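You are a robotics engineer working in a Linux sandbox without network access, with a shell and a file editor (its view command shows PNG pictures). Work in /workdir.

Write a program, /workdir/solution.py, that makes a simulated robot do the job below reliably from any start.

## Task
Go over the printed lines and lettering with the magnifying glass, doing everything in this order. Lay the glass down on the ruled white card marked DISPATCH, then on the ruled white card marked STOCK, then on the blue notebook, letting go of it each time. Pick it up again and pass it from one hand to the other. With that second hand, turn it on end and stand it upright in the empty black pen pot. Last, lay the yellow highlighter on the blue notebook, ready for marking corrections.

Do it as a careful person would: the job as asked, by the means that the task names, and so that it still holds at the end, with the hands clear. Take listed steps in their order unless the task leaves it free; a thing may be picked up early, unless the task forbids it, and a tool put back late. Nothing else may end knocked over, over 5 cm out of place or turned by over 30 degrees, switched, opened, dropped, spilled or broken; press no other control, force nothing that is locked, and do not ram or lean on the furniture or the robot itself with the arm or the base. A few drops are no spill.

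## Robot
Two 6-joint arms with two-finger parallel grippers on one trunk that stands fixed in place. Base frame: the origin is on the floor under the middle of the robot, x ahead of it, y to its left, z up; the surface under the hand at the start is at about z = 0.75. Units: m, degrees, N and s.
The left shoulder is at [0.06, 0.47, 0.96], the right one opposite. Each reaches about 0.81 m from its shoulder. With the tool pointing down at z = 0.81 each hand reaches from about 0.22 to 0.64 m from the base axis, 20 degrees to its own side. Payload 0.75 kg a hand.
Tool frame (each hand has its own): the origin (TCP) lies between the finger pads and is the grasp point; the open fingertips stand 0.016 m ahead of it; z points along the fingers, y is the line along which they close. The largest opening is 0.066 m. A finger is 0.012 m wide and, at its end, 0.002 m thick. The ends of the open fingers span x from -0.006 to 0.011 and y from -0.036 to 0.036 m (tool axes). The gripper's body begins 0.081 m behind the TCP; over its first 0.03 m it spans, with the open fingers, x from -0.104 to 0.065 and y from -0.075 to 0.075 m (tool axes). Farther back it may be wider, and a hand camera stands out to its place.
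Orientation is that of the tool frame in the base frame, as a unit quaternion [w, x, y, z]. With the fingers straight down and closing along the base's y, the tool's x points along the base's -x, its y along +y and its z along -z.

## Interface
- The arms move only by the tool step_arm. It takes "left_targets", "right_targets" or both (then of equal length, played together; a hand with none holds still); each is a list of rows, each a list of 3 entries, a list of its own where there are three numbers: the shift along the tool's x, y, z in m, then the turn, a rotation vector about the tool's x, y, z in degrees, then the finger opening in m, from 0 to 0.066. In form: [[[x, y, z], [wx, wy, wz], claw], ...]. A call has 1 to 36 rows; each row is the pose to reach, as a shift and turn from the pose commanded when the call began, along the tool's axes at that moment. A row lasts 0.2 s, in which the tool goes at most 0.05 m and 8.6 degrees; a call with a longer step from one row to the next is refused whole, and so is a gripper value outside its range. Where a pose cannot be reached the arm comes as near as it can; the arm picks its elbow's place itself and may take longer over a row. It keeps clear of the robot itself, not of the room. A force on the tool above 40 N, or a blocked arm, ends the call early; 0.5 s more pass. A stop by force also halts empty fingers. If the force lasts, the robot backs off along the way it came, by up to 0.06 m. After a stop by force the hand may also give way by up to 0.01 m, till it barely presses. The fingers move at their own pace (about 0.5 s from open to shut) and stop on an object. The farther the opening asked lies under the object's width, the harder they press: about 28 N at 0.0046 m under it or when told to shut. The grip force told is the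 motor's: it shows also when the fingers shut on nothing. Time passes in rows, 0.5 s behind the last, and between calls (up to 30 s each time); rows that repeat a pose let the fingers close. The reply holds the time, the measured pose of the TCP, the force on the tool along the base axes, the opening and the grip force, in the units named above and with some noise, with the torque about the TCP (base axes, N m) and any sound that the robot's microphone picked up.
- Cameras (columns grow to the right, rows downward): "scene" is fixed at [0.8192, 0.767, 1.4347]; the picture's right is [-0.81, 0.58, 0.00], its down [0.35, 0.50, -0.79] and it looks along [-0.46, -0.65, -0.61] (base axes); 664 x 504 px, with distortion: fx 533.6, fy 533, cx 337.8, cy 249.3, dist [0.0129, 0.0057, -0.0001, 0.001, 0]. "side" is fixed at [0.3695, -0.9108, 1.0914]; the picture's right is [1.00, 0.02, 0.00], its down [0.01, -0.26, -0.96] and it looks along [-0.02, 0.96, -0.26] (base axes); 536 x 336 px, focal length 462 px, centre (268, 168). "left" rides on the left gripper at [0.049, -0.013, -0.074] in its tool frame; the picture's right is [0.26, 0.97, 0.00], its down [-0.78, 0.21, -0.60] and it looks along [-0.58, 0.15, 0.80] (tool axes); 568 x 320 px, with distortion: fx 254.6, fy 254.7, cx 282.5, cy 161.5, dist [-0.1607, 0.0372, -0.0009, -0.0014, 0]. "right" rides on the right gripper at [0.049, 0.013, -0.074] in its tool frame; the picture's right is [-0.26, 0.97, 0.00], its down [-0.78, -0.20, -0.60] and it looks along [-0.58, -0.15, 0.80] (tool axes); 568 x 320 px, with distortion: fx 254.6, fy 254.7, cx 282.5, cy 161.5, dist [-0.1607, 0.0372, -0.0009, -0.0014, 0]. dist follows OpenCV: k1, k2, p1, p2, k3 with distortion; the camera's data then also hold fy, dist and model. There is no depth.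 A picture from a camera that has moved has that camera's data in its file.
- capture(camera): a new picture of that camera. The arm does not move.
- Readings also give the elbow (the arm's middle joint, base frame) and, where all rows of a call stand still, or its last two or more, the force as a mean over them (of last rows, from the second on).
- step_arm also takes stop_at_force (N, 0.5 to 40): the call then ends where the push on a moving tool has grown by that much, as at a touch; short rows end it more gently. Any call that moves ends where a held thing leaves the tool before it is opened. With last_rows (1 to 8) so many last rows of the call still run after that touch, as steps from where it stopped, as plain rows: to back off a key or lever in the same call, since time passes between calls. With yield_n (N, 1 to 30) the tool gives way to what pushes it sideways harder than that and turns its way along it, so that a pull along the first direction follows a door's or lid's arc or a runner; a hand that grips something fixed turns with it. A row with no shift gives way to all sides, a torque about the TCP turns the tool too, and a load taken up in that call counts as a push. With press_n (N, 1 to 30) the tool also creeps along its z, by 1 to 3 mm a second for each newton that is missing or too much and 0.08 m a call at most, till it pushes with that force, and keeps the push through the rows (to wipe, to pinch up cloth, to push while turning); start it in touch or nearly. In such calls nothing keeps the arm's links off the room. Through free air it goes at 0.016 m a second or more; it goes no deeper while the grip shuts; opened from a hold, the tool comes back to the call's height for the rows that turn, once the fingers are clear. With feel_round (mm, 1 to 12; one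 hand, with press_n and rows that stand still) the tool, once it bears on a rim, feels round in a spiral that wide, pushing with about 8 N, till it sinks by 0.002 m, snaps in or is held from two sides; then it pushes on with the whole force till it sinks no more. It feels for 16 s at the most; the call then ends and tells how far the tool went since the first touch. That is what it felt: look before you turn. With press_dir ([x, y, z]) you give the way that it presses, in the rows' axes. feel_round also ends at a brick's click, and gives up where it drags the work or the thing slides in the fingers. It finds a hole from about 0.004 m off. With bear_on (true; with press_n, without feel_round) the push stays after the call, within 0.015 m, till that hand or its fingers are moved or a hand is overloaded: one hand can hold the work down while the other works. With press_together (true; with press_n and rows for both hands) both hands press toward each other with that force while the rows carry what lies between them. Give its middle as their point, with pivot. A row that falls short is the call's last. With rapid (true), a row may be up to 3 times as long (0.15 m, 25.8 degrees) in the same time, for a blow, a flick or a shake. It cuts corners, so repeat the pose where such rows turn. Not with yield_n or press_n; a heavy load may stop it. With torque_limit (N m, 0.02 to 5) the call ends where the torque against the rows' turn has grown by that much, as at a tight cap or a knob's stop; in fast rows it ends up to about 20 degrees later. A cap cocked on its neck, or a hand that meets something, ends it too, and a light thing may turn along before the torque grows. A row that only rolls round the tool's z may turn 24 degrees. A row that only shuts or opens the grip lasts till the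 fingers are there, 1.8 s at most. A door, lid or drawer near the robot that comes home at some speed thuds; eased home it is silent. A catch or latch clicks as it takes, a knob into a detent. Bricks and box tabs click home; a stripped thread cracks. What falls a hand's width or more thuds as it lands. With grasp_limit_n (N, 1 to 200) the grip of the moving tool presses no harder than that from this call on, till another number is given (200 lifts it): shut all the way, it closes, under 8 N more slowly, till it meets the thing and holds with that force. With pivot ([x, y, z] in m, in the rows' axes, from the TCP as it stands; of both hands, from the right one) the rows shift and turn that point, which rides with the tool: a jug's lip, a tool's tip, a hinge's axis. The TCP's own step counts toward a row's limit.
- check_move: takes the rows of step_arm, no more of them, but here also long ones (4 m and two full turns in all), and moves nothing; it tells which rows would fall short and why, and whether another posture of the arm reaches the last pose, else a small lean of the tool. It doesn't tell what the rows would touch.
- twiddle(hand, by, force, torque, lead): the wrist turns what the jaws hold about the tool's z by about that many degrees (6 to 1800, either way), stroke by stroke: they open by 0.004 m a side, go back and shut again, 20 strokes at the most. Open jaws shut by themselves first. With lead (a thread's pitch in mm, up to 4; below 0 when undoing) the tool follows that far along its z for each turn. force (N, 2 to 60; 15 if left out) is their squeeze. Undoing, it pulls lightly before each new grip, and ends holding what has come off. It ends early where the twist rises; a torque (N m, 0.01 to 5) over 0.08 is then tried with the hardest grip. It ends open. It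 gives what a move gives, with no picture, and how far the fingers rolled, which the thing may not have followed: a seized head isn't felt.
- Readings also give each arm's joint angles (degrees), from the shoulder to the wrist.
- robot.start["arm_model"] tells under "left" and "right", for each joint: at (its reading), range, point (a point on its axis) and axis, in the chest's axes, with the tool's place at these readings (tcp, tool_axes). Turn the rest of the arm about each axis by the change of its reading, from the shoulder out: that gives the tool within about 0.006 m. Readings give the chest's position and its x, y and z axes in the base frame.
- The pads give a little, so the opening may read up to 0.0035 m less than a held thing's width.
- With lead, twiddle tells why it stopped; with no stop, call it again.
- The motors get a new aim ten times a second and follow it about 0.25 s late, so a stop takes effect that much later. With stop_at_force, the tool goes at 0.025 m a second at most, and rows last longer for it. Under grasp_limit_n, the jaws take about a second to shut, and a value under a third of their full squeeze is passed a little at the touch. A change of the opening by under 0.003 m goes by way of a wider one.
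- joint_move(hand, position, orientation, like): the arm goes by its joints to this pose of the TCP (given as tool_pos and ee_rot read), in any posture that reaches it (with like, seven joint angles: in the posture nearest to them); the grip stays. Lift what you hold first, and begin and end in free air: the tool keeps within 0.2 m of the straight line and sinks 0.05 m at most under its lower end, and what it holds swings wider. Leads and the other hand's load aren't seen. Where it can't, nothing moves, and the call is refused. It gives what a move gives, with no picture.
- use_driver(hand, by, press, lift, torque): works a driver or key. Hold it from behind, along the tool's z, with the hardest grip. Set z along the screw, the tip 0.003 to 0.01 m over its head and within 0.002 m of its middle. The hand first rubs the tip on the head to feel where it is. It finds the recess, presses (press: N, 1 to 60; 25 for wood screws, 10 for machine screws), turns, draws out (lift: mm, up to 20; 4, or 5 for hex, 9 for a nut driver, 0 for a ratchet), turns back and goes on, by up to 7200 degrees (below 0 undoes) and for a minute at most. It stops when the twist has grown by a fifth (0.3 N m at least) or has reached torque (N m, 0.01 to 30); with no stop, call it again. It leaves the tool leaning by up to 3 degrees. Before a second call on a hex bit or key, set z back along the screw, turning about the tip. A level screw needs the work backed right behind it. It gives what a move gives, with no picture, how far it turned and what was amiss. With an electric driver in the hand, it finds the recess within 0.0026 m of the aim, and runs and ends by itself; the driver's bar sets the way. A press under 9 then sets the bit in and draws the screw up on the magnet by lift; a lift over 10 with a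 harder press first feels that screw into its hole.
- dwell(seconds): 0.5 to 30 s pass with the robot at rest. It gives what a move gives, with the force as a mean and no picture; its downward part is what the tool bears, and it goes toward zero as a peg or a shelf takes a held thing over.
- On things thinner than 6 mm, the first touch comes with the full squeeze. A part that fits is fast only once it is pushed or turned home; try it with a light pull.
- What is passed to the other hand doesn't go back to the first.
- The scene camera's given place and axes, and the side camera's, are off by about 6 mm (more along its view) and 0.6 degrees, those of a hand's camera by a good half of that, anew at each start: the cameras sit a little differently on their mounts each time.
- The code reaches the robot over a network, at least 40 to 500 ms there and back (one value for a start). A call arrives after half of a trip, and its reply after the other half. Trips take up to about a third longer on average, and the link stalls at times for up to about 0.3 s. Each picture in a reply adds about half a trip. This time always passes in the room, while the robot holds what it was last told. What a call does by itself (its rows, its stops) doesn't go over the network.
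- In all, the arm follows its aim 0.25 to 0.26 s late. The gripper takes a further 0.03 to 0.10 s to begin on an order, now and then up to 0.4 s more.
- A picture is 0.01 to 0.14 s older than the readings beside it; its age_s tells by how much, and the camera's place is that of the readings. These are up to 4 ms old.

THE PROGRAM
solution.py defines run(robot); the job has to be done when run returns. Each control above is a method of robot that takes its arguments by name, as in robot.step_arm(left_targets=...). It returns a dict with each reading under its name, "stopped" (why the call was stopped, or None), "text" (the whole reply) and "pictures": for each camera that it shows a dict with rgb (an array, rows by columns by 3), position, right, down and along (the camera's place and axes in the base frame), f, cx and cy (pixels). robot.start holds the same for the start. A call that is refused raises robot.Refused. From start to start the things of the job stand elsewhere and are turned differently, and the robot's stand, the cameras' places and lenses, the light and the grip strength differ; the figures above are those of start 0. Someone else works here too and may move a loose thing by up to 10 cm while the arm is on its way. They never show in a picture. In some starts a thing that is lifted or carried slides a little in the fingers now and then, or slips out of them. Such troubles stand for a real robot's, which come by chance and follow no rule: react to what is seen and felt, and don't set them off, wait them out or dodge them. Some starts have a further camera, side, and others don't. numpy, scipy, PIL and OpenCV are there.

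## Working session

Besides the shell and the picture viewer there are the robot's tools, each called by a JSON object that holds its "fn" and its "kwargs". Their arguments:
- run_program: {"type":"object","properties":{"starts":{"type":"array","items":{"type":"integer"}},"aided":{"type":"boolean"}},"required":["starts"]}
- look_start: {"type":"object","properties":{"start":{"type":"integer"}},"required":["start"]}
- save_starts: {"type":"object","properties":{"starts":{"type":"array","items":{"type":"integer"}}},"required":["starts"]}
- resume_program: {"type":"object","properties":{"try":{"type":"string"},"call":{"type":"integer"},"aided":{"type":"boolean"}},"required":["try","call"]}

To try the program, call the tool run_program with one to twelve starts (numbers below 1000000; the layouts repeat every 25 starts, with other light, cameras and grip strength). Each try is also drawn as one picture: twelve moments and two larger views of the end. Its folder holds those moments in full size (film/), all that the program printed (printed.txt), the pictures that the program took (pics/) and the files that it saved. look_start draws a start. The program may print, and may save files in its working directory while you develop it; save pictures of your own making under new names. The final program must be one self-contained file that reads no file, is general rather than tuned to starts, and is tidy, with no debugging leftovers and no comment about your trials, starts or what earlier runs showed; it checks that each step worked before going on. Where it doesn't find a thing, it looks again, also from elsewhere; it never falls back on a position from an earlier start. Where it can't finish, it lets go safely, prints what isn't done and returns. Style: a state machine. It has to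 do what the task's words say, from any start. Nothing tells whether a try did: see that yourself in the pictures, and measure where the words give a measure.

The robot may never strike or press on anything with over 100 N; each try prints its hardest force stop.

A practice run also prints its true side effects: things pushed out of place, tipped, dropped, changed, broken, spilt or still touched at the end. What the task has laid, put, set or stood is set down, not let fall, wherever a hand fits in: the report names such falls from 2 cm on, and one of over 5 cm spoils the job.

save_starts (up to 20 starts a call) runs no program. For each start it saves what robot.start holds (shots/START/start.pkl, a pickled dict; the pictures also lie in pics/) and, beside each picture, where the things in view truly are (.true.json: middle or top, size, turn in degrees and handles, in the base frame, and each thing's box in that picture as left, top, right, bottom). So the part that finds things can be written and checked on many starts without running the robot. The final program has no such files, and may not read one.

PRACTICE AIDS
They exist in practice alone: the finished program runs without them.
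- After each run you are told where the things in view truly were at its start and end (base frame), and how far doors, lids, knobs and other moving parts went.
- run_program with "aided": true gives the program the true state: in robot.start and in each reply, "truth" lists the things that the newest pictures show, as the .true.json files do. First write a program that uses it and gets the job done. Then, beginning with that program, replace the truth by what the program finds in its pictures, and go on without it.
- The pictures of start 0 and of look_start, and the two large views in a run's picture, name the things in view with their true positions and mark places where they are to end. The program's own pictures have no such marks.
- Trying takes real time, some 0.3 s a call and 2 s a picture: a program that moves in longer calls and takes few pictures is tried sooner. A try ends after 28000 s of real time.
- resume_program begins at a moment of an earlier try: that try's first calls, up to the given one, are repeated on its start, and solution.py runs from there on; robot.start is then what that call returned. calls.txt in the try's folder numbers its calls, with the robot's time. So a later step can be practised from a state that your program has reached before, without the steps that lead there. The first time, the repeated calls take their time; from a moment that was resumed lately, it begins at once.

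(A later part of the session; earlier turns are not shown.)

View /workdir/view/a.png

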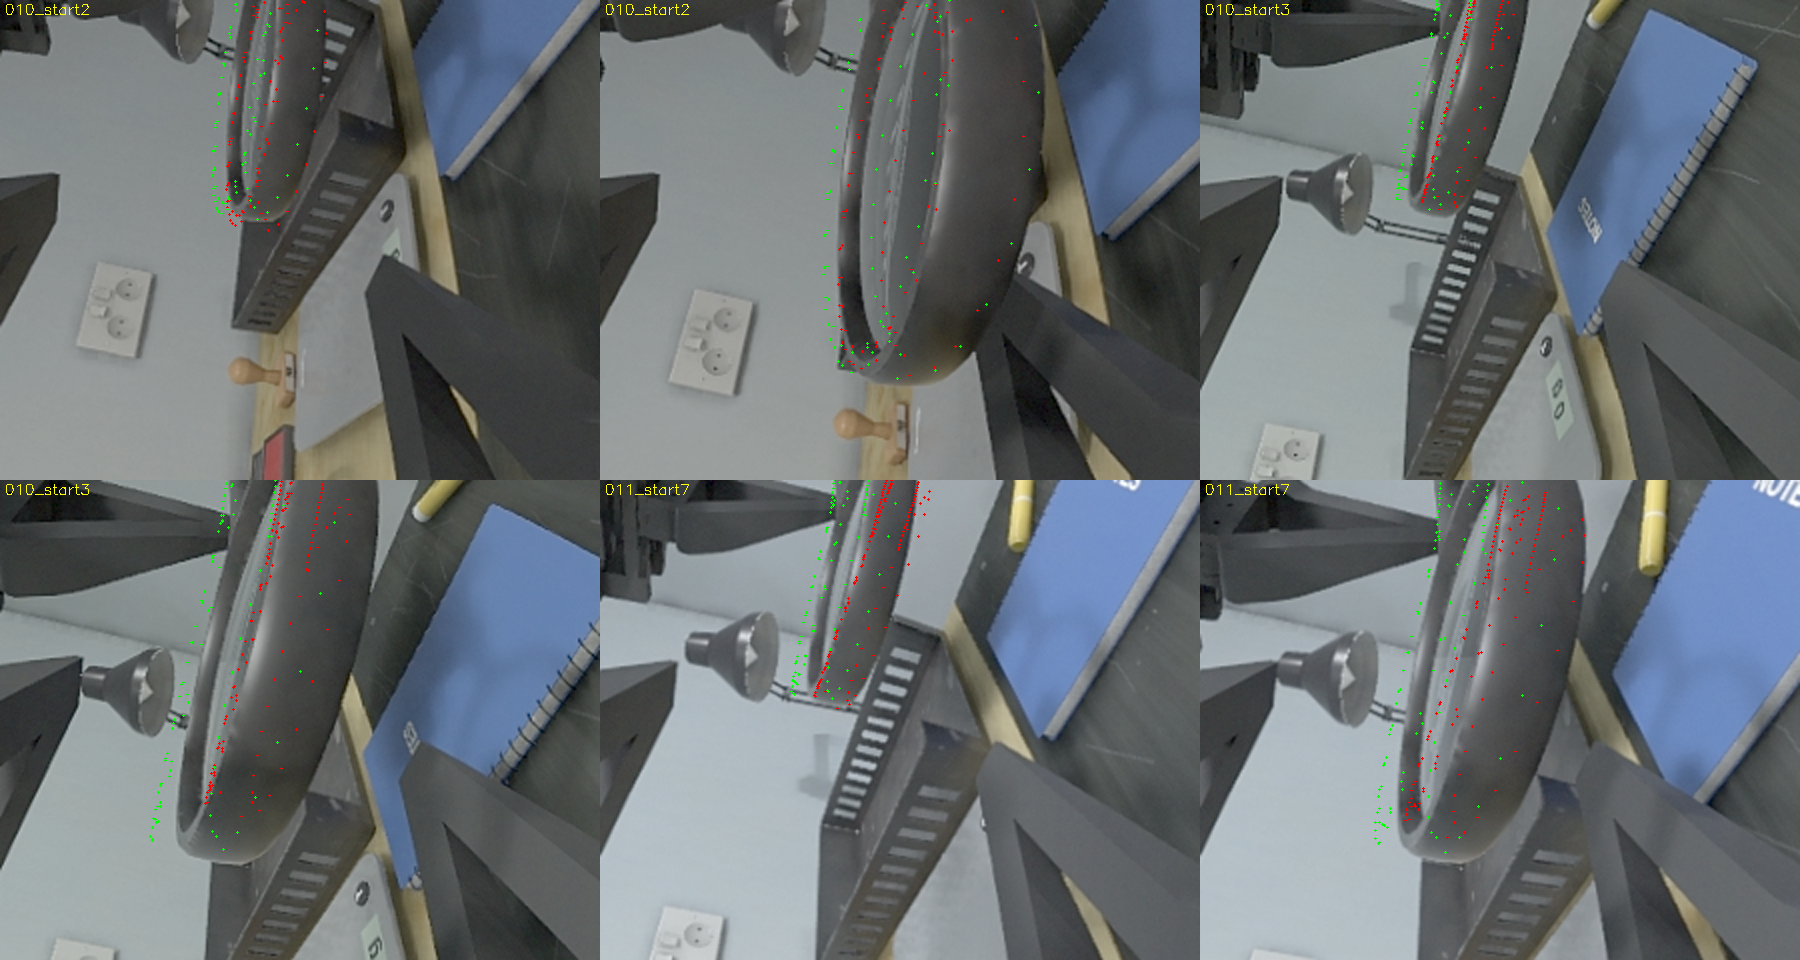

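```bash
cd /workdir; wc -l parts/*.py dev/*.py; cat solution.py; cat dev/wrap.py; cat dev/rv.py
```

```text
   171 parts/10_base.py
   259 parts/20_view.py
   160 parts/30_calib.py
   181 parts/40_arm.py
   129 parts/45_shape.py
   204 parts/50_desk.py
   271 parts/60_plan.py
   427 parts/70_job.py
    81 dev/arm0.py
    33 dev/dims.py
    24 dev/fing.py
    21 dev/fit0.py
    35 dev/fit1.py
    26 dev/geo.py
     4 dev/m1.py
    19 dev/magview.py
  1802 dev/main.py
    14 dev/off.py
    55 dev/pnp.py
    44 dev/rv.py
    11 dev/t1.py
    23 dev/t10.py
    14 dev/t11.py
    29 dev/t2.py
    18 dev/t3.py
     7 dev/t4.py
    25 dev/t5.py
    13 dev/t6.py
     6 dev/t7.py
    11 dev/t8.py
    10 dev/t9.py
    27 dev/tc.py
    12 dev/tc2.py
    21 dev/tplan.py
     8 dev/truth.py
   100 dev/wrap.py
  4295 total
import sys; sys.path.insert(0,'/workdir/dev')
import wrap
def run(robot): wrap.go(robot,cheat=('find',))
import sys,time,pickle,copy,traceback,builtins
import main as M
from main import *
np.set_printoptions(suppress=True,linewidth=200,precision=1)
TN={'dispatch':'dispatch card','stock':'index card','notebook':'notebook','glass':'magnifying glass','pot':'pen pot','marker':'highlighter'}
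def log(*a):
    with open('log.txt','a') as f: builtins.print(*a,file=f)
class Spy:
    def __init__(s,robot): s.r=robot; s.start=robot.start; s.Refused=robot.Refused; s.truth={}; s.n=0; s.t=0; s.see(robot.start)
    def see(s,r):
        s.t=r.get('time',s.t)
        s.fresh={t['name']:t for t in r.get('truth',[])} if r.get('pictures') else {}
        for n,t in s.fresh.items():
            o=s.truth.get(n)
            if o and n!='magnifying glass' and 'staples' not in n and not (n=='highlighter' and max(t['centre'][2],o['centre'][2])>0.79) and 'centre' in t and np.linalg.norm(np.subtract(o['centre'],t['centre']))>0.004: log('   ! moved',n,o['centre'],o.get('yaw'),'->',t['centre'],t.get('yaw'))
            s.truth[n]=t
    def __getattr__(s,k):
        f=getattr(s.r,k)
        def g(**kw):
            r=f(**kw); s.n+=1; s.see(r); tx=r.get('text','')
            with open('texts.txt','a') as fh: builtins.print(s.n,k,tx.replace('\n',' | '),file=fh)
            if r.get('stopped'): log('   stop:',s.n,r['stopped'][:150])
            for w in ('short','heard','ound:','thud','reach'):
                if w in tx: i=tx.find(w); log('   text:',s.n,tx[max(0,i-60):i+140].replace('\n',' ')); break
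            return r
        return g
def tframe(name,t):
    if t is None: return None
    c=np.array(t['centre'])
    if name=='pot': return lying(c[0],c[1],0,0.75)
    if name=='glass' and 'handles' in t and t['tilt']>3:
        x=unit(c-np.array(t['handles'][0])); y=unit(np.cross((0,0,1),x)); return pose(np.c_[x,y,np.cross(x,y)],c)
    return lying(c[0],c[1],np.radians(t['yaw']+(90 if name=='notebook' else 0)),c[2])
def ferr(name,f,t):
    if f is None or t is None: return None
    g=tframe(name,t)
    return np.r_[(f[:3,3]-g[:3,3])*1000,np.degrees(wrapped(yaw_of(f)-yaw_of(g),2*np.pi if name=='glass' else np.pi))]
def go(robot,cheat=(),record=True,patch=None):
    spy=Spy(robot); rec=[]; M.print=lambda *a:(log('PRINT',*a),builtins.print(*a))
    job=Job(spy); desk=job.desk; look0=desk.look; cur=['']
    def look(cam):
        v=look0(cam); v.truth=dict(spy.truth); v.fresh=set(spy.fresh); v.state=cur[0]; v.done=job.done
        v.loads={s:(a.load and tuple(a.load),a.tool,a.opening,a.reading) for s,a in job.arms.items()}; v.known={n:desk.frame(n) for n in TN}
        rec.append(v); log('   look',len(rec)-1,cam,''.join(sorted(n[0] for n in v.landmarks))); return v
    desk.look=look
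    def bias():
        if not hasattr(spy,'__dict__') or 'b' not in spy.__dict__: spy.b=np.mean([ferr(n,desk.frame(n),spy.truth[TN[n]])[:3] for n in('dispatch','stock')],0)/1000
        return spy.b
    if 'find' in cheat:
        def find(name,views,**kw):
            f=shifted(tframe(name,spy.truth.get(TN[name])),bias()); o=desk.frames.get(name)
            if name=='marker' and o is not None and abs(wrapped(yaw_of(f)-yaw_of(o)))>1.6: f=f@pose(turn_z(np.pi))
            desk.frames[name]=f; t=spy.truth[TN[name]]; log('   true',name,t['centre'],t['yaw'],t['tilt'],t['foot_top_z'],f[:3,0]*100 if t['tilt']>3 else ''); return f
        def find_held(arm,views):
            f=arm.tool@arm.load.frame; t=spy.truth[TN['glass']]; log('   held',f[:3,3]*1000,f[:3,0]*100,'true',(np.array(t['centre'])+bias())*1000,tframe('glass',t)[:3,0]*100,t['tilt'],'w',arm.opening); return f
        desk.find=find; desk.find_held=find_held
    else:
        find0=desk.find
        def find(name,views,*a,**kw):
            f=find0(name,views,*a,**kw); log('   find',name,None if f is None else f[:3,3]*1000,'err',ferr(name,f,spy.truth.get(TN[name])),getattr(desk,'note','')); return f
        desk.find=find
    for name in [n for n,f in vars(Job).items() if n in 'survey locate choose_grip grasp carry lay check_laid hand_over present take turn_on_end stand check_stood recover finish give_up put_back final_check'.split()]:
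        def wrapf(f,name):
            def g():
                cur[0]=name; log(f'{name} done={job.done} call={spy.n} t={spy.t:.0f} cpu={time.process_time():.0f}')
                r=f()
                if name=='survey':
                    log('   cal',*[f"{n} {ferr(n,desk.frame(n),spy.truth.get(TN[n]))}" for n in ('dispatch','stock','notebook')],'tab',round(desk.table,4),*[np.degrees(job.calibration.offsets(s)) for s in job.arms])
                if name=='choose_grip' and job.grip: log('   grip',job.grip.side,job.grip.tool[:3,2]*100,round(job.grip.tool[1,1]),job.stops)
                return r
            return g
        setattr(job,name,wrapf(getattr(job,name),name))
    for a in job.arms.values():
        def hook(a):
            l0=a.lower; c0=a.set_claw; s0=a.send; tr=[]
            def send(p):
                try: s0(p)
                finally:
                    with open('trace.txt','a') as fh: builtins.print(spy.n,a.side,len(p),'cmd',p[-1][:3,3]*1000,'lag',(p[-1]-a.measured)[:3,3]*1000,np.degrees(turn_vector(p[-1][:3,:3]@a.measured[:3,:3].T)),'q',np.degrees(a.reading),'qc',np.degrees(a.kin.solve(p[-1],a.bend)[0]-a.reading),'w',a.opening,file=fh)
                tr.append((a.tool[2,3],a.measured[2,3]-a.command[2,3]))
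            a.send=send
            def lower(target,*x,**k):
                tr.clear(); r=l0(target,*x,**k); log('   lower',a.side,' '.join(f'{(z-target[2,3])*1000:.1f}/{u*1000:.0f}' for z,u in tr),'err',(a.tool-target)[:3,3]*1000,round(np.degrees(gap(a.tool,target)[1]),1),'q',np.degrees(a.reading).round().astype(int)); return r
            def claw(o,*x,**k):
                w=a.opening; c0(o,*x,**k)
                if o==0 or w<0.03 and o<0.04: log('   claw',a.side,w,'->',a.opening)
            a.lower=lower; a.set_claw=claw
        hook(a)
    if patch: patch(job,spy)
    try: job.run()
    except Exception: log(traceback.format_exc()); builtins.print('CRASH')
    finally:
        log('end call',spy.n,'t',spy.t,'cpu',round(time.process_time()))
        if record:
            out=[]
            for v in rec:
                v=copy.copy(v); v.arm=None; v.rgb=v.rgb.astype(np.uint8); v.clear=v.clear.astype(np.uint8)
                for k in [k for k in vars(v) if k in('grain','slopes','cache')]: setattr(v,k,None)
                out.append(v)
            pickle.dump(dict(views=out,mean=job.calibration.mean,start={k:x for k,x in robot.start.items() if k!='pictures'}),open('views.pkl','wb'))
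from wrap import *
import glob,os
np.set_printoptions(suppress=True,linewidth=200,precision=2)
def load(run):
    D=pickle.load(open(f'/workdir/runs/{run}/views.pkl','rb'))
    for v in D['views']: v.rgb=v.rgb.astype(np.float32); v.clear=v.clear.astype(np.float32); v.run=run
    return D['views']
def show(ims,name,cols=3,gamma=1.0):
    h=max(i.shape[0] for i in ims); w=max(i.shape[1] for i in ims); rows=-(-len(ims)//cols)
    o=np.zeros((rows*h,cols*w,3),np.uint8)
    for k,i in enumerate(ims):
        if i.ndim==2: i=np.dstack([i]*3)
        o[k//cols*h:k//cols*h+i.shape[0],k%cols*w:k%cols*w+i.shape[1]]=(255*(np.clip(i,0,255)/255)**gamma).astype(np.uint8)
    cv2.imwrite('/workdir/view/'+name+'.png',o[...,::-1])
def tag(im,t):
    im=np.ascontiguousarray(im).astype(np.uint8); cv2.putText(im,str(t),(4,14),0,0.5,(255,255,0),1); return im
class FA:
    def __init__(s,kin): s.kin=kin
def load(run):
    D=pickle.load(open(f'/workdir/runs/{run}/views.pkl','rb')); cal=Calibration(); cal.mean=D['mean']
    V=D['views']
    for v in V:
        v.__dict__.pop('grain',None); v.rgb=v.rgb.astype(np.float32); v.clear=v.clear.astype(np.float32); v.run=run; v.grains={}; v.table=cal.table
        if v.camera!='scene': v.arm=FA(Kinematics(D['start'],v.camera))
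        if v.state=='survey': cal.place(v)
    last=[v for v in V if v.state=='survey'][-1]
    b=np.mean([ferr(n,last.known[n],last.truth[TN[n]])[:3] for n in('dispatch','stock') if last.known[n] is not None],0)/1000
    for v in V: v.bias=b
    return V
def tf(v,name): return shifted(tframe(name,v.truth[TN[name]]),v.bias)
def overlay(v,shape,f,zoom=2,half=110,gamma=0.6):
    px,_,c=shape.outline(v,f[None]); px=px[0][c[0]]; m=np.clip(px.mean(0),[half,half],np.array(v.rgb.shape[1::-1])-half).astype(int)-half
    im=v.rgb[m[1]:m[1]+2*half,m[0]:m[0]+2*half]; im=255*(im/255)**gamma
    im=cv2.resize(im,None,fx=zoom,fy=zoom,interpolation=cv2.INTER_CUBIC).clip(0,255).astype(np.uint8)
    for p in px: cv2.circle(im,tuple(np.rint((p-m+0.5)*zoom-0.5).astype(int).tolist()),1,(255,0,0),-1)
    return im
def runs(*pre): return sorted(os.path.basename(os.path.dirname(p)) for q in pre for p in glob.glob(f'/workdir/runs/{q}*/views.pkl'))
class FC:
    def __init__(s,v): s.v=v; s.table=v.table; s.known={n for n in Calibration.SIZES if v.known[n] is not None}
    def frame(s,n): return s.v.known[n]
def fdesk(v):
    d=Desk(None,{},FC(v)); return d
def free(vs):
    for v in vs: v.grains={}
```

```bash
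cd /workdir; cat parts/10_base.py parts/40_arm.py
```

```text
"""Go over two cards and a notebook with a magnifying glass, stand it in the pen pot, lay out the highlighter.

The arms' readings are some degrees off, so the program first calibrates both arms and the scene camera on the
cards and the notebook, whose sizes it knows.  The job itself is a state machine (class Job): every state looks
before it moves, looks again afterwards, and names the state that is to follow.
"""
import itertools
import math
from collections import namedtuple

import cv2
import numpy as np
from scipy.spatial.transform import Rotation

TABLE = 0.75
DESK = (0.14, 0.86, -0.52, 0.62)        # x and y range in which things are looked for
SHELF_FRONT, SHELF_TOP = 0.21, 0.89     # the robot's own stand
FULL_OPENING = 0.066
FINGERTIP = 0.016                       # how far the fingertips stand ahead of the TCP

CARD_SIZE = (0.127, 0.076)
BOOK_SIZE, BOOK_HEIGHT = (0.210, 0.148), 0.0125
POT_RADIUS, POT_HEIGHT, POT_FLOOR = 0.04, 0.098, 0.004
MARKER_LENGTH, MARKER_RADIUS = 0.122, 0.0085

# The glass's frame: origin in its middle, x from the handle to the lens, z along the lens's normal.
GLASS_HALF, GLASS_HEIGHT = 0.095, 0.009
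RING_AT, RING_RADIUS = 0.0535, 0.0415


# ---------------------------------------------------------------------------------------------------- geometry

def pose(rotation=None, position=(0, 0, 0)):
    result = np.eye(4)
    if rotation is not None:
        result[:3, :3] = rotation
    result[:3, 3] = position
    return result


def inverse(frame):
    return pose(frame[:3, :3].T, -frame[:3, :3].T @ frame[:3, 3])


def squared(frame):
    """The frame with its axes made exactly square to each other."""
    u, _, vt = np.linalg.svd(frame[:3, :3])
    return pose(u @ vt, frame[:3, 3])


def apply(frame, points):
    return np.asarray(points, float) @ frame[:3, :3].T + frame[:3, 3]


def shifted(frame, shift):
    return pose(frame[:3, :3], frame[:3, 3] + shift)


def raised(frame, height):
    return shifted(frame, (0, 0, height))


def backed(frame, distance):
    """The tool drawn back along its own axis."""
    return shifted(frame, -distance * frame[:3, 2])


def turn(vector):
    return cv2.Rodrigues(np.array(vector, float))[0]


def turn_vector(rotation):
    return Rotation.from_matrix(rotation).as_rotvec()


def turn_y(angle):
    c, s = math.cos(angle), math.sin(angle)
    return np.array([[c, 0, s], [0, 1, 0], [-s, 0, c]])


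def turn_z(angle):
    c, s = math.cos(angle), math.sin(angle)
    return np.array([[c, -s, 0], [s, c, 0], [0, 0, 1]])


def pointing(heading, lean=0.0):
    """Tool orientation with the fingers down and leaning toward the heading, which the hand camera faces."""
    return turn_z(heading) @ turn_y(math.pi - lean)


def lying(x, y, yaw, z):
    return pose(turn_z(yaw), (x, y, z))


def yaw_of(frame):
    return math.atan2(frame[1, 0], frame[0, 0])


def wrapped(angle, period=2 * math.pi):
    return (angle + period / 2) % period - period / 2


def apart(a, b):
    """Level distance between two frames."""
    return math.hypot(a[0, 3] - b[0, 3], a[1, 3] - b[1, 3])


def unit(vectors):
    return vectors / (np.linalg.norm(vectors, axis=-1, keepdims=True) + 1e-12)


def grid(*axes):
    return np.array(list(itertools.product(*axes)), float)


JOINTS = [0, 1, 3, 4, 5, 6]             # the third of the seven joint readings is a dummy


class Kinematics:
    """Waist, shoulder, elbow and a spherical wrist, measured off the arm model."""

    def __init__(self, start, side):
        model = start["arm_model"][side]
        chest = np.array(start["chest position"])
        points = np.array(model["point"]) + chest
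        at = np.radians(model["at"])
        self.limits = np.radians(model["range"])[JOINTS]
        self.sense = math.copysign(1, model["axis"][0][2])
        self.shoulder = points[1]
        rise = turn_z(self.sense * at[0]).T @ (points[3] - points[1])
        self.upper = np.linalg.norm(rise)
        self.crook = math.atan2(rise[0], rise[2]) - at[1]
        self.fore = np.linalg.norm(points[5] - points[3])
        self.hand = np.linalg.norm(model["tcp"] + chest - points[5])

    def chain(self, q):
        """Elbow, wrist and tool frame."""
        waist = turn_z(self.sense * q[0])
        elbow = self.shoulder + self.upper * (waist @ turn_y(q[1] + self.crook))[:, 2]
        forearm = waist @ turn_y(q[1] + q[2])
        wrist = elbow + self.fore * forearm[:, 2]
        tool = forearm @ turn_z(self.sense * q[3]) @ turn_y(q[4]) @ turn_z(self.sense * q[5])
        return elbow, wrist, pose(tool, wrist + self.hand * tool[:, 2])

    def forward(self, q):
        return self.chain(q)[2]

    def solve(self, tool, bend=1):
        """Joint angles with the wrist bent down (1) or up (-1), and the reach left over (below 0: it falls short)."""
        to_wrist = tool[:3, 3] - self.hand * tool[:3, 2] - self.shoulder
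        span = math.sqrt(to_wrist @ to_wrist)
        a, b = self.upper, self.fore
        spare = a + b - 0.006 - span
        span = min(max(span, 0.1), a + b - 0.006)
        waist = math.atan2(to_wrist[1], to_wrist[0])
        upper = (math.atan2(math.hypot(to_wrist[0], to_wrist[1]), to_wrist[2])
                 - math.acos((a * a + span * span - b * b) / (2 * a * span)))
        fore = upper + math.pi - math.acos((a * a + b * b - span * span) / (2 * a * b))
        m = (turn_z(waist) @ turn_y(fore)).T @ tool[:3, :3]
        q = np.array([self.sense * waist, upper - self.crook, fore - upper + self.crook,
                      self.sense * math.atan2(bend * m[1, 2], bend * m[0, 2]),
                      bend * math.acos(min(1.0, max(-1.0, m[2, 2]))),
                      self.sense * math.atan2(bend * m[2, 1], -bend * m[2, 0])])
        return q, spare

    def margin(self, q):
        """Angle to the nearest joint limit."""
        return min((q - self.limits[:, 0]).min(), (self.limits[:, 1] - q).min())

    def bearing(self, point):
        return math.atan2(point[1] - self.shoulder[1], point[0] - self.shoulder[0])


# ---------------------------------------------------------------------------------------------------- arms

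class Setback(Exception):
    """A step did not work; the job goes on by way of its recovery state."""


class Lost(Setback):
    """A thing is not to be seen where it should be."""


class Dropped(Setback):
    def __init__(self, name, side, frame):
        super().__init__(f"the {name} slipped out of the {side} hand")
        self.name, self.frame = name, frame


Load = namedtuple("Load", "name frame")     # what a hand holds, and its frame in the tool's


class Arm:
    """One arm, moved in true poses: the calibrated offsets and the lag of the soft joints are allowed for."""

    def __init__(self, robot, side, calibration):
        self.robot, self.side, self.calibration = robot, side, calibration
        self.kin = Kinematics(robot.start, side)
        self.note(robot.start)
        self.command = self.measured
        self.in_step = False                # whether self.command is known to be what the robot was told
        self.claw = FULL_OPENING
        self.load = None

    def note(self, reply):
        w, x, y, z = reply[self.side + "_ee_rot"]
        self.measured = pose(Rotation.from_quat((x, y, z, w)).as_matrix(), reply[self.side + "_tool_pos"])
        self.reading = np.radians(reply[self.side + "_joint angles"])[JOINTS]
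        self.opening = reply[self.side + "_grip_width"]

    @property
    def joints(self):
        return self.reading + self.calibration.offsets(self.side)

    @property
    def tool(self):
        return self.kin.forward(self.joints) @ inverse(self.kin.forward(self.reading)) @ self.measured

    @property
    def bend(self):
        return 1 if self.reading[4] >= 0 else -1

    def posture(self, tool, bend=1):
        """The joint readings at which the tool truly has that pose, and the reach left over."""
        q, spare = self.kin.solve(tool, bend)
        return q - self.calibration.offsets(self.side), spare

    def send(self, poses):
        """Play commanded poses, and check that the tool got there and still holds its load."""
        for first in range(0, len(poses), 20):
            before, lag = self.command, self.command[:3, 3] - self.measured[:3, 3]
            steps = [inverse(before) @ frame for frame in poses[first:first + 20]]
            rows = [[step[:3, 3].tolist(), np.degrees(turn_vector(step[:3, :3])).tolist(), self.claw] for step in steps]
            reply = self.robot.step_arm(**{self.side + "_targets": rows})
            self.note(reply)
            self.command = squared(before @ steps[-1])
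            distance, angle = gap(self.command, self.measured)
            failure = reply["stopped"] or ("it fell short" if distance > 0.05 or angle > 0.2 else None)
            if failure:
                self.command, self.in_step = shifted(self.measured, lag), False
            self.check_load()
            if failure:
                raise Setback(f"the {self.side} arm did not get there: {failure}")

    def check_load(self):
        if self.load and self.opening < 0.003:
            load, self.load = self.load, None
            raise Dropped(load.name, self.side, self.tool @ load.frame)

    def jump(self, tool, q):
        """Go to an absolute pose by the joints, in the posture nearest to q; the rows count from there again."""
        x, y, z, w = Rotation.from_matrix(tool[:3, :3]).as_quat()
        reply = self.robot.joint_move(hand=self.side, position=tool[:3, 3].tolist(), orientation=[w, x, y, z],
                                      like=np.degrees(np.insert(q, 2, 0)).tolist())
        self.note(reply)
        self.command, self.in_step = (self.measured, False) if reply["stopped"] else (tool, True)
        self.check_load()
        if reply["stopped"]:
            raise Setback(f"the {self.side} arm did not get there: {reply['stopped']}")

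    def glide(self, postures):
        if len(postures):
            pace = (0.026, 0.10) if self.load else (0.04, 0.125)
            self.send(paced([self.command] + [self.kin.forward(q) for q in postures], *pace))

    def swing(self, goal):
        """Go to a posture along a straight line in the joints; rows can't be trusted where the wrist is straight."""
        if not self.in_step:
            self.jump(self.measured, self.reading)
        start = self.reading if abs(self.reading[4]) < 0.2 else self.kin.solve(self.command, self.bend)[0]
        line = np.linspace(self.reading + wrapped(start - self.reading), goal, 25)[1:]
        straight = np.flatnonzero(np.abs(line[:, 4]) < 0.3)
        if len(straight):
            beyond = min(straight[-1] + 1, len(line) - 1)
            self.glide(line[:straight[0]])
            self.jump(self.kin.forward(line[beyond]), line[beyond])
            line = line[beyond + 1:]
        self.glide(line)

    def reach(self, target, pace=0.015):
        """Go straight to a true pose near by, commanding as far beyond it as the tool now lags."""
        nominal = self.kin.forward(self.posture(target, self.bend)[0])
        goal = pose(self.command[:3, :3] @ self.measured[:3, :3].T @ nominal[:3, :3],
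                    nominal[:3, 3] + self.command[:3, 3] - self.measured[:3, 3])
        self.send(paced([self.command, goal], pace, 0.07))

    def settle(self, target, tolerance=0.002):
        for _ in range(4):
            distance, angle = gap(self.tool, target)
            if distance < tolerance and angle < 0.02:
                break
            self.reach(target)

    def back_off(self, distance):
        self.reach(within_reach(self.kin, backed(self.tool, distance), self.bend))

    def rise(self, z):
        for _ in range(2):
            tool = self.tool
            if tool[2, 3] < z - 0.008:
                self.reach(within_reach(self.kin, raised(tool, z - tool[2, 3]), self.bend))

    def lower(self, target):
        """Come down on a pose in short steps; returns how far above it the tool came to rest.

        The joints are soft, so a touch shows as a command that sinks while the tool stays, and it presses lightly.
        """
        free = 0.012                    # how far the command may lie under the tool when nothing is touched
        for _ in range(24):
            above = self.tool[2, 3] - target[2, 3]
            if above < 0.0008:
                break
            step = min(0.016, above - 0.005) if above > 0.009 else above
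            self.reach(raised(target, above - step), 0.006)
            sunk = above - (self.tool[2, 3] - target[2, 3])
            under = self.measured[2, 3] - self.command[2, 3]
            if sunk > 0.8 * step and step > 0.004:
                free = under
            elif sunk < 0.3 * step and under > free + 0.005:
                self.send([raised(self.command, under - free + 0.001)])
                break
        return self.tool[2, 3] - target[2, 3]

    def set_claw(self, opening, rows=3):
        """Move the fingers evenly, with the tool at rest."""
        openings, self.claw = np.linspace(self.opening, opening, rows + 1)[1:], opening
        still = [[[0, 0, 0], [0, 0, 0], float(np.clip(value, 0, FULL_OPENING))] for value in (*openings, opening)]
        self.note(self.robot.step_arm(**{self.side + "_targets": still}))


def gap(a, b):
    """Distance and angle between two poses."""
    return np.linalg.norm(a[:3, 3] - b[:3, 3]), np.linalg.norm(turn_vector(a[:3, :3].T @ b[:3, :3]))


def paced(poses, distance, angle):
    """Evenly spaced poses along a path, no farther from each other than that distance and angle."""
    lengths = [max(d / distance, a / angle, 1e-6) for d, a in map(gap, poses, poses[1:])]
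    marks = np.r_[0, np.cumsum(lengths)]
    result = []
    for at in np.interp(np.linspace(0, marks[-1], math.ceil(marks[-1]) + 1)[1:], marks, np.arange(len(marks))):
        index = min(int(at), len(poses) - 2)
        step = inverse(poses[index]) @ poses[index + 1]
        result.append(poses[index] @ pose(turn((at - index) * turn_vector(step[:3, :3])), (at - index) * step[:3, 3]))
    return result


def within_reach(kin, tool, bend):
    """The pose, drawn in toward the shoulder if the arm would have to stretch fully."""
    spare = kin.solve(tool, bend)[1]
    inward = unit((kin.shoulder - tool[:3, 3]) * (1, 1, 0))
    return shifted(tool, 1.2 * max(0.008 - spare, 0) * inward)
```

```bash
cd /workdir; cat parts/70_job.py
```

```text
# ---------------------------------------------------------------------------------------------------- the job

Step = namedtuple("Step", "thing target words")
STEPS = (Step("glass", "dispatch", "laying the magnifying glass on the DISPATCH card"),
         Step("glass", "stock", "laying the magnifying glass on the STOCK card"),
         Step("glass", "notebook", "laying the magnifying glass on the notebook"),
         Step("glass", "pot", "passing the magnifying glass to the other hand and standing it in the pen pot"),
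         Step("marker", "notebook", "laying the highlighter on the notebook"))

# Hand poses for a look round, and for an arm that waits: x, y, z, heading, lean.
ROUNDS = {"left": ((0.37, 0.36, 1.02, -10, -10), (0.39, 0.38, 0.99, -85, -10), (0.53, 0.27, 0.98, -150, -5),
                   (0.43, 0.12, 0.98, -100, -15), (0.32, 0.20, 0.96, -30, 5), (0.41, 0.12, 0.98, 55, -10)),
          "right": ((0.36, -0.06, 0.99, 70, -5), (0.40, -0.32, 0.99, 95, -10), (0.52, -0.22, 0.98, 160, -10),
                    (0.31, -0.22, 0.97, 20, -15), (0.40, -0.08, 0.97, -90, -15))}
PARKED = {"left": (0.36, 0.52, 1.04, 0, 0), "right": (0.33, -0.42, 1.04, 0, 0)}
GRIP_WIDTHS = {"glass": (0.0105, 0.0225), "marker": (0.011, 0.021), "ring": (0.005, 0.02)}
ON_TARGET = {"dispatch": 0.028, "stock": 0.028, "notebook": 0.04}       # from the target's middle
MOST_SETBACKS = 9                       # in one step


def hand_pose(x, y, z, heading, lean):
    return pose(pointing(math.radians(heading), math.radians(lean)), (x, y, z))


class Job:
    """The state machine.  Each state is a method that returns the next state, or None at the end."""

    def __init__(self, robot):
        self.robot = robot
        self.calibration = Calibration()
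        self.arms = {side: Arm(robot, side, self.calibration) for side in ("left", "right")}
        self.left, self.right = self.arms.values()
        self.desk = Desk(robot, self.arms, self.calibration)
        self.planner = Planner(self.arms, self.desk)
        self.done = 0                   # how many of the steps
        self.passed = False             # whether the glass has changed hands
        self.surveys = 0
        self.setbacks = [0] * (len(STEPS) + 1)
        self.trouble = None             # the latest setback
        self.doubted = None             # where the hand's camera last failed to confirm a thing
        self.outlooks = []              # from where the right hand has watched the pot
        self.grip = self.stops = self.plan = None

    def run(self):
        state = self.survey
        while state:
            try:
                state = state()
            except (Setback, self.robot.Refused) as trouble:
                print(f"Setback: {trouble}")
                self.trouble = trouble
                self.setbacks[self.done] += 1
                if isinstance(trouble, Dropped):
                    self.desk.frames[trouble.name] = self.desk.laid(trouble.name, *trouble.frame[:2, 3], yaw_of(trouble.frame))
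                state = self.recover if self.setbacks[self.done] <= MOST_SETBACKS else self.give_up

    @property
    def step(self):
        return STEPS[self.done]

    @property
    def last_grips(self):
        """The grips with which the thing is to be picked up after its last stop."""
        return [] if self.step.thing == "marker" else standing_grips() if self.passed else passing_grips()

    @property
    def going_on(self):
        """The state that comes next, going by what the hands hold."""
        if self.done == len(STEPS):
            return self.finish
        if not (self.left.load or self.right.load):
            return self.locate
        return self.carry if self.stops else self.turn_on_end if self.passed else self.present

    # Moves and looks that the states share.

    def travel(self, arm, goal):
        for q in self.planner.route(arm, goal):
            arm.swing(q)

    def park(self, arm):
        goal = arm.posture(hand_pose(*PARKED[arm.side]))[0]
        if np.abs(goal - arm.reading).max() > 0.15:
            self.travel(arm, goal)

    def take_turn(self, side):
        """The arm that is to work, with the other one out of its way."""
        self.park(self.left if side == "right" else self.right)
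        return self.arms[side]

    def hover(self, arm, tool, bend=1):
        self.travel(arm, arm.posture(raised(tool, HOVER), bend)[0])

    @staticmethod
    def close_on(arm, name):
        arm.set_claw(0.0, 5)
        if not GRIP_WIDTHS[name][0] < arm.opening < GRIP_WIDTHS[name][1]:
            raise Setback(f"the {arm.side} hand closed to {arm.opening:.3f} m, which is not the {name}")

    @staticmethod
    def let_go(arm, opening=GRIP_OPENING):
        arm.load = None
        arm.set_claw(arm.opening + 0.006, 2)
        arm.set_claw(opening, 4)

    def glance(self):
        """A picture of the whole desk, which also keeps track of the pot."""
        view = self.desk.look("scene")
        self.desk.find("pot", [view], 0.13)
        return view

    def view_point(self, point, distance=0.27, unlike=()):
        """A picture of a point from whichever empty hand gets the better look."""
        options = {side: self.planner.vantage(arm, point, distance, unlike) for side, arm in self.arms.items()
                   if not arm.load}
        busy = min(options, key=lambda side: np.linalg.norm(self.arms[side].tool[:3, 3] - point))
        side = min(options, key=lambda side: options[side][0] + (side != busy))
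        if options[side][0] >= OUT_OF_THE_QUESTION:
            return self.desk.look("scene")
        self.travel(self.take_turn(side), options[side][1])
        return self.desk.look(side)

    def sight(self, name, landmark=None):
        """Look at a thing, and at the landmark under it, from other sides and farther off until they are seen."""
        if self.desk.frame(name) is None:
            raise Lost(f"the {name} has not been found yet")
        views, eyes = [], []
        for distance in (0.27, 0.31, 0.35):
            views.append(self.view_point(self.desk.frame(name)[:3, 3], distance, eyes))
            eyes.append(views[-1].eye)
            if len(eyes) > 1:
                views.append(self.glance())
            frame = self.desk.find(name, views)
            if frame is not None and (landmark is None or any(landmark in view.landmarks for view in views)):
                return frame
        raise Lost(f"the {name if frame is None else landmark} is not to be seen")

    def look_round(self, arm):
        """Pictures from all round one side of the desk; each survey takes them from somewhat other places."""
        twist, height = 25 * (0, 1, -1)[self.surveys % 3], 0.03 * (self.surveys % 2)
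        for x, y, z, heading, lean in ROUNDS[arm.side]:
            tools = [hand_pose(x, y, z + height + lift, heading + twist, lean) for lift in (0, 0.04, 0.08)]
            tools = [tool for tool in tools if self.planner.strain(arm, tool) < 6]
            if tools:
                self.travel(arm, arm.posture(tools[0])[0])
                yield self.desk.look(arm.side)

    def read_cards(self, views):
        """Go and look closely at the white rectangles that could not be read, until both cards are known."""
        unread = sorted((sighting for view in views for sighting in view.unread), key=lambda item: -item[0])
        closer = []
        for _, frame in unread:
            cards = [self.desk.frame(name) for name in ("dispatch", "stock") if name in self.calibration.known]
            if len(cards) == 2 or len(closer) == 6:
                break
            eyes = [view.eye for place, view in closer if apart(place, frame) < 0.05]
            if len(eyes) < 2 and all(apart(card, frame) > 0.05 for card in cards):
                closer.append((frame, self.view_point(frame[:3, 3], 0.27, eyes)))
        return [view for _, view in closer]

    def watch_pot(self):
        """Pictures of the pot from the right hand and from the scene camera, in which it has been found."""
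        views = [self.desk.look(camera, landmarks=False) for camera in ("right", "scene")]
        if self.desk.find("pot", views, 0.15) is None:
            raise Lost("the pot is not to be seen")
        return views

    def take_outlook(self):
        """Put the right hand where it sees the pot and what is above it, each time in a new place."""
        point = self.desk.frame("pot")[:3, 3] + (0, 0, 0.12)
        self.travel(self.right, self.planner.outlook(self.right, point, self.outlooks))
        self.outlooks.append(self.right.tool[:3, 3])

    # The states.

    def survey(self):
        """Look round with every camera that is free, which calibrates them, and find the things."""
        views = [self.desk.look("scene")]
        for side in ("right", "left"):
            if not self.arms[side].load:
                views += self.look_round(self.take_turn(side))
        views.append(self.desk.look("scene"))
        self.surveys += 1
        for view in views:
            self.calibration.place(view)
        self.desk.find("pot", views)
        views += self.read_cards(views)
        for name in ("glass", "marker"):
            if all(arm.load is None or arm.load.name != name for arm in self.arms.values()):
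                self.desk.find(name, views)
        missing = [name for name in (*Calibration.SIZES, "pot") if self.desk.frame(name) is None]
        if missing:
            raise Lost("not found: " + ", ".join(missing))
        if not (self.left.load or self.right.load):
            self.desk.map_clutter(views)
        return self.going_on

    def locate(self):
        self.sight(self.step.thing)
        return self.choose_grip

    def choose_grip(self):
        """Plan for the whole way ahead; if no grip leads to the next stop, go by way of a free spot on the desk."""
        name = self.step.thing
        stops = [step.target for step in STEPS[self.done:] if step.thing == name and step.target != "pot"]
        sides = ("left",) if self.passed and name == "glass" else ("left", "right")
        for self.stops in (stops, ["desk"] + stops):
            self.grip = self.planner.grip(name, self.desk.frame(name), self.stops, self.last_grips, sides)
            if self.grip:
                return self.grasp
        raise Setback(f"no hand can get a grip on the {name}")

    def grasp(self):
        name, arm = self.step.thing, self.take_turn(self.grip.side)
        arm.set_claw(GRIP_OPENING, 1)
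        planned = self.desk.frame(name)
        self.hover(arm, planned @ self.grip.tool)
        frame = self.desk.find(name, [self.desk.look(arm.side)], 0.13)
        if frame is None or not alike(frame, planned):
            if self.doubted is None or not alike(self.doubted, planned):
                self.doubted = planned
                raise Setback(f"the {name} is no longer seen where it was")
            frame = self.desk.frames[name] = planned
        if arm.lower(frame @ self.grip.tool) > 0.005:
            raise Setback("the fingers came down on something")
        self.close_on(arm, name)
        held = inverse(arm.tool) @ frame
        held[1, 3] = 0.0
        arm.load = Load(name, held)
        arm.rise(arm.tool[2, 3] + HOVER)
        for landmark, size in Calibration.SIZES.items():
            if covers(self.desk.frame(landmark), size, frame[:3, 3]):
                self.calibration.loosen(landmark)
        return self.going_on

    def carry(self):
        arm, target = self.take_turn(self.grip.side), self.stops[0]
        name, grip = arm.load.name, self.grip._replace(tool=inverse(arm.load.frame))
        expected = {key: self.desk.frame(key) for key in (target, "pot") if key != "desk"}
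        frame = self.planner.placement(grip, self.planner.worth(name, self.stops, self.last_grips), arm.reading)[1]
        if frame is None:
            if target == "desk":
                raise Setback(f"the {arm.side} hand finds no place for the {name}")
            self.stops = ["desk"] + self.stops
            return self.carry
        self.hover(arm, frame @ grip.tool)
        self.desk.look(arm.side)
        self.glance()
        moved = [key for key, place in expected.items() if apart(place, self.desk.frame(key)) > 0.012]
        if moved:
            raise Setback(f"the {moved[0]} has been moved")
        self.desk.frames[name] = frame
        return self.lay

    def lay(self):
        arm = self.arms[self.grip.side]
        frame = self.desk.frame(arm.load.name)
        tool = frame @ inverse(arm.load.frame)
        self.planner.tried.append(frame)
        self.calibration.loosen(self.stops[0])
        if arm.lower(tool) > 0.012:
            raise Setback(f"the {arm.load.name} met something on the way down")
        self.let_go(arm)
        arm.rise(tool[2, 3] + HOVER)
        return self.check_laid

    def check_laid(self):
        name, target = self.step.thing, self.stops[0]
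        if target == "desk":
            return self.locate
        if apart(self.sight(name, target), self.desk.frame(target)) > ON_TARGET[target]:
            raise Setback(f"the {name} does not lie in the middle of the {target}")
        self.done += 1
        self.planner.tried.clear()
        return self.choose_grip if name == "glass" else self.finish

    def present(self):
        """The right hand holds the glass out level, and the left comes to look at its ring."""
        self.take_turn("right")
        self.plan = self.planner.passing(self.right.load.frame)
        if self.plan is None:
            self.stops = ["desk"]
            raise Setback("with this grip the glass can't be passed and stood in the pot")
        tool = self.plan.glass @ inverse(self.right.load.frame)
        self.travel(self.right, self.right.posture(tool)[0])
        self.right.settle(tool, 0.006)
        self.left.set_claw(FULL_OPENING, 1)
        self.travel(self.left, self.left.posture(self.plan.glass @ self.plan.taker @ STAND_OFF, -1)[0])
        return self.take

    def take(self):
        """The left hand takes the ring between its fingers; only then the right lets go of the handle."""
        left, right = self.left, self.right
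        for _ in range(3):
            views = [self.desk.look("left", landmarks=False)]
            glass = self.desk.find_held(right, views + [self.desk.look("right", landmarks=False)])
            if glass is None:
                raise Setback("the glass is not to be seen in the right hand")
            if gap(glass, self.plan.glass)[1] < 0.17:
                break
            right.settle(self.plan.glass @ inverse(right.load.frame), 0.006)
        else:
            self.stops = ["desk"]
            raise Setback("the glass keeps drooping")
        left.settle(backed(glass @ self.plan.taker, 0.048), 0.003)
        self.desk.find_held(right, views + [self.desk.look("left", landmarks=False)])
        glass = right.tool @ right.load.frame
        left.settle(glass @ self.plan.taker, 0.002)
        self.close_on(left, "ring")
        self.let_go(right)
        left.load, self.passed = Load("glass", inverse(self.plan.taker)), True
        right.back_off(0.06)
        return self.turn_on_end

    def turn_on_end(self):
        arm = self.take_turn("left")
        self.glance()
        self.plan = self.planner.standing(arm.load.frame, arm.reading)
        if self.plan.cost >= OUT_OF_THE_QUESTION:
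            raise Lost("the pot is out of reach")
        tool = raised(self.plan.glass, POT_HEIGHT + 0.025) @ inverse(arm.load.frame)
        self.travel(arm, arm.posture(tool, self.plan.bend)[0])
        arm.settle(tool, 0.003)
        self.take_outlook()
        return self.aim

    def aim(self):
        """Bring the end of the handle over the pot, going by pictures that show both."""
        arm = self.left
        for _ in range(4):
            before = self.desk.frame("pot")
            views = self.watch_pot()
            shift = self.desk.frame("pot")[:3, 3] - before[:3, 3]
            self.plan = self.plan._replace(glass=shifted(self.plan.glass, shift))
            if np.linalg.norm(shift) > 0.025:
                raise Setback("the pot has been moved")
            glass = self.desk.find_held(arm, views)
            if glass is None or glass[:3, 0] @ self.plan.glass[:3, 0] < math.cos(0.17):
                raise Setback("the glass does not hang as it should")
            miss = apply(self.plan.glass, (-GLASS_HALF, 0, 0)) - apply(glass, (-GLASS_HALF, 0, 0))
            if np.linalg.norm(miss[:2]) < 0.006:
                self.plan = self.plan._replace(glass=shifted(glass, miss))
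                return self.stand
            arm.settle(shifted(arm.tool, miss + (0, 0, POT_HEIGHT + 0.025)), 0.003)
        raise Setback("the handle does not come to rest over the pot")

    def stand(self):
        """Lower the handle into the pot, see that it is inside, set it on the floor and let go."""
        arm, pot = self.left, self.desk.frame("pot")
        tool = self.plan.glass @ inverse(arm.load.frame)
        if arm.lower(raised(tool, 0.035)) > 0.01:
            raise Setback("the glass met the pot's rim")
        self.desk.find_held(arm, self.watch_pot())
        tip = arm.tool @ arm.load.frame @ pose(position=(-GLASS_HALF, 0, 0))
        if apart(tip, self.desk.frame("pot")) > POT_RADIUS - 0.008:
            raise Setback("the handle is not inside the pot")
        drop = tip[2, 3] - pot[2, 3] - POT_FLOOR
        if arm.lower(raised(arm.tool, -drop - 0.01)) > 0.03:
            raise Setback("the glass did not reach the pot's floor")
        self.let_go(arm, FULL_OPENING)
        self.desk.glass_in_pot = True
        arm.back_off(0.07)
        arm.rise(self.desk.table + 0.27)
        return self.check_stood

    def check_stood(self):
        self.park(self.left)
        for _ in range(3):
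            if self.desk.find_in_pot(self.watch_pot()) is not None:
                self.done += 1
                return self.locate
            self.take_outlook()
        self.desk.glass_in_pot = False
        self.desk.frames["glass"] = self.desk.laid("glass", *self.desk.frame("pot")[:2, 3], 0.0)
        raise Setback("the glass does not stand in the pot")

    def recover(self):
        """Get both hands clear of whatever they touch, and go on from where things are."""
        for arm in self.arms.values():
            arm.set_claw(arm.claw if arm.load else max(arm.claw, GRIP_OPENING))
            arm.check_load()
            if not arm.load and apart(arm.tool, hand_pose(*PARKED[arm.side])) > 0.05:
                arm.back_off(0.06)
            in_pot = arm.load and self.passed and self.step.thing == "glass" and not self.stops
            arm.rise(self.desk.table + (0.31 if in_pot else 0.09))
        if self.desk.glass_in_pot and self.done < 4:
            return self.check_stood
        return self.survey if isinstance(self.trouble, Lost) else self.going_on

    def finish(self):
        """Draw both hands back, and see that the highlighter has stayed on the notebook."""
        for arm in self.arms.values():
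            self.park(arm)
        marker = self.desk.find("marker", [self.desk.look("scene")], 0.13)
        if marker is not None and not covers(self.desk.frame("notebook"), BOOK_SIZE, marker[:3, 3]):
            self.done -= 1
            raise Setback("the highlighter is no longer on the notebook")
        print("The job is done.")

    def give_up(self):
        """Set down what is held, draw the hands back and say what is left undone."""
        for arm in self.arms.values():
            try:
                if arm.load:
                    self.set_down(arm)
                arm.rise(self.desk.table + 0.1)
                self.park(arm)
            except (Setback, self.robot.Refused) as trouble:
                print(f"Setback: {trouble}")
        for step in STEPS[self.done:]:
            print(f"Not done: {step.words}.")

    def set_down(self, arm):
        tool, bend = self.planner.resting(arm) or (None, 1)
        if tool is None:
            tool = raised(arm.tool, self.desk.table + FINGERTIP - arm.tool[2, 3])
        else:
            self.hover(arm, tool, bend)
        arm.lower(tool)
        self.let_go(arm)
        arm.back_off(0.06)


def run(robot):
    Job(robot).run()
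```

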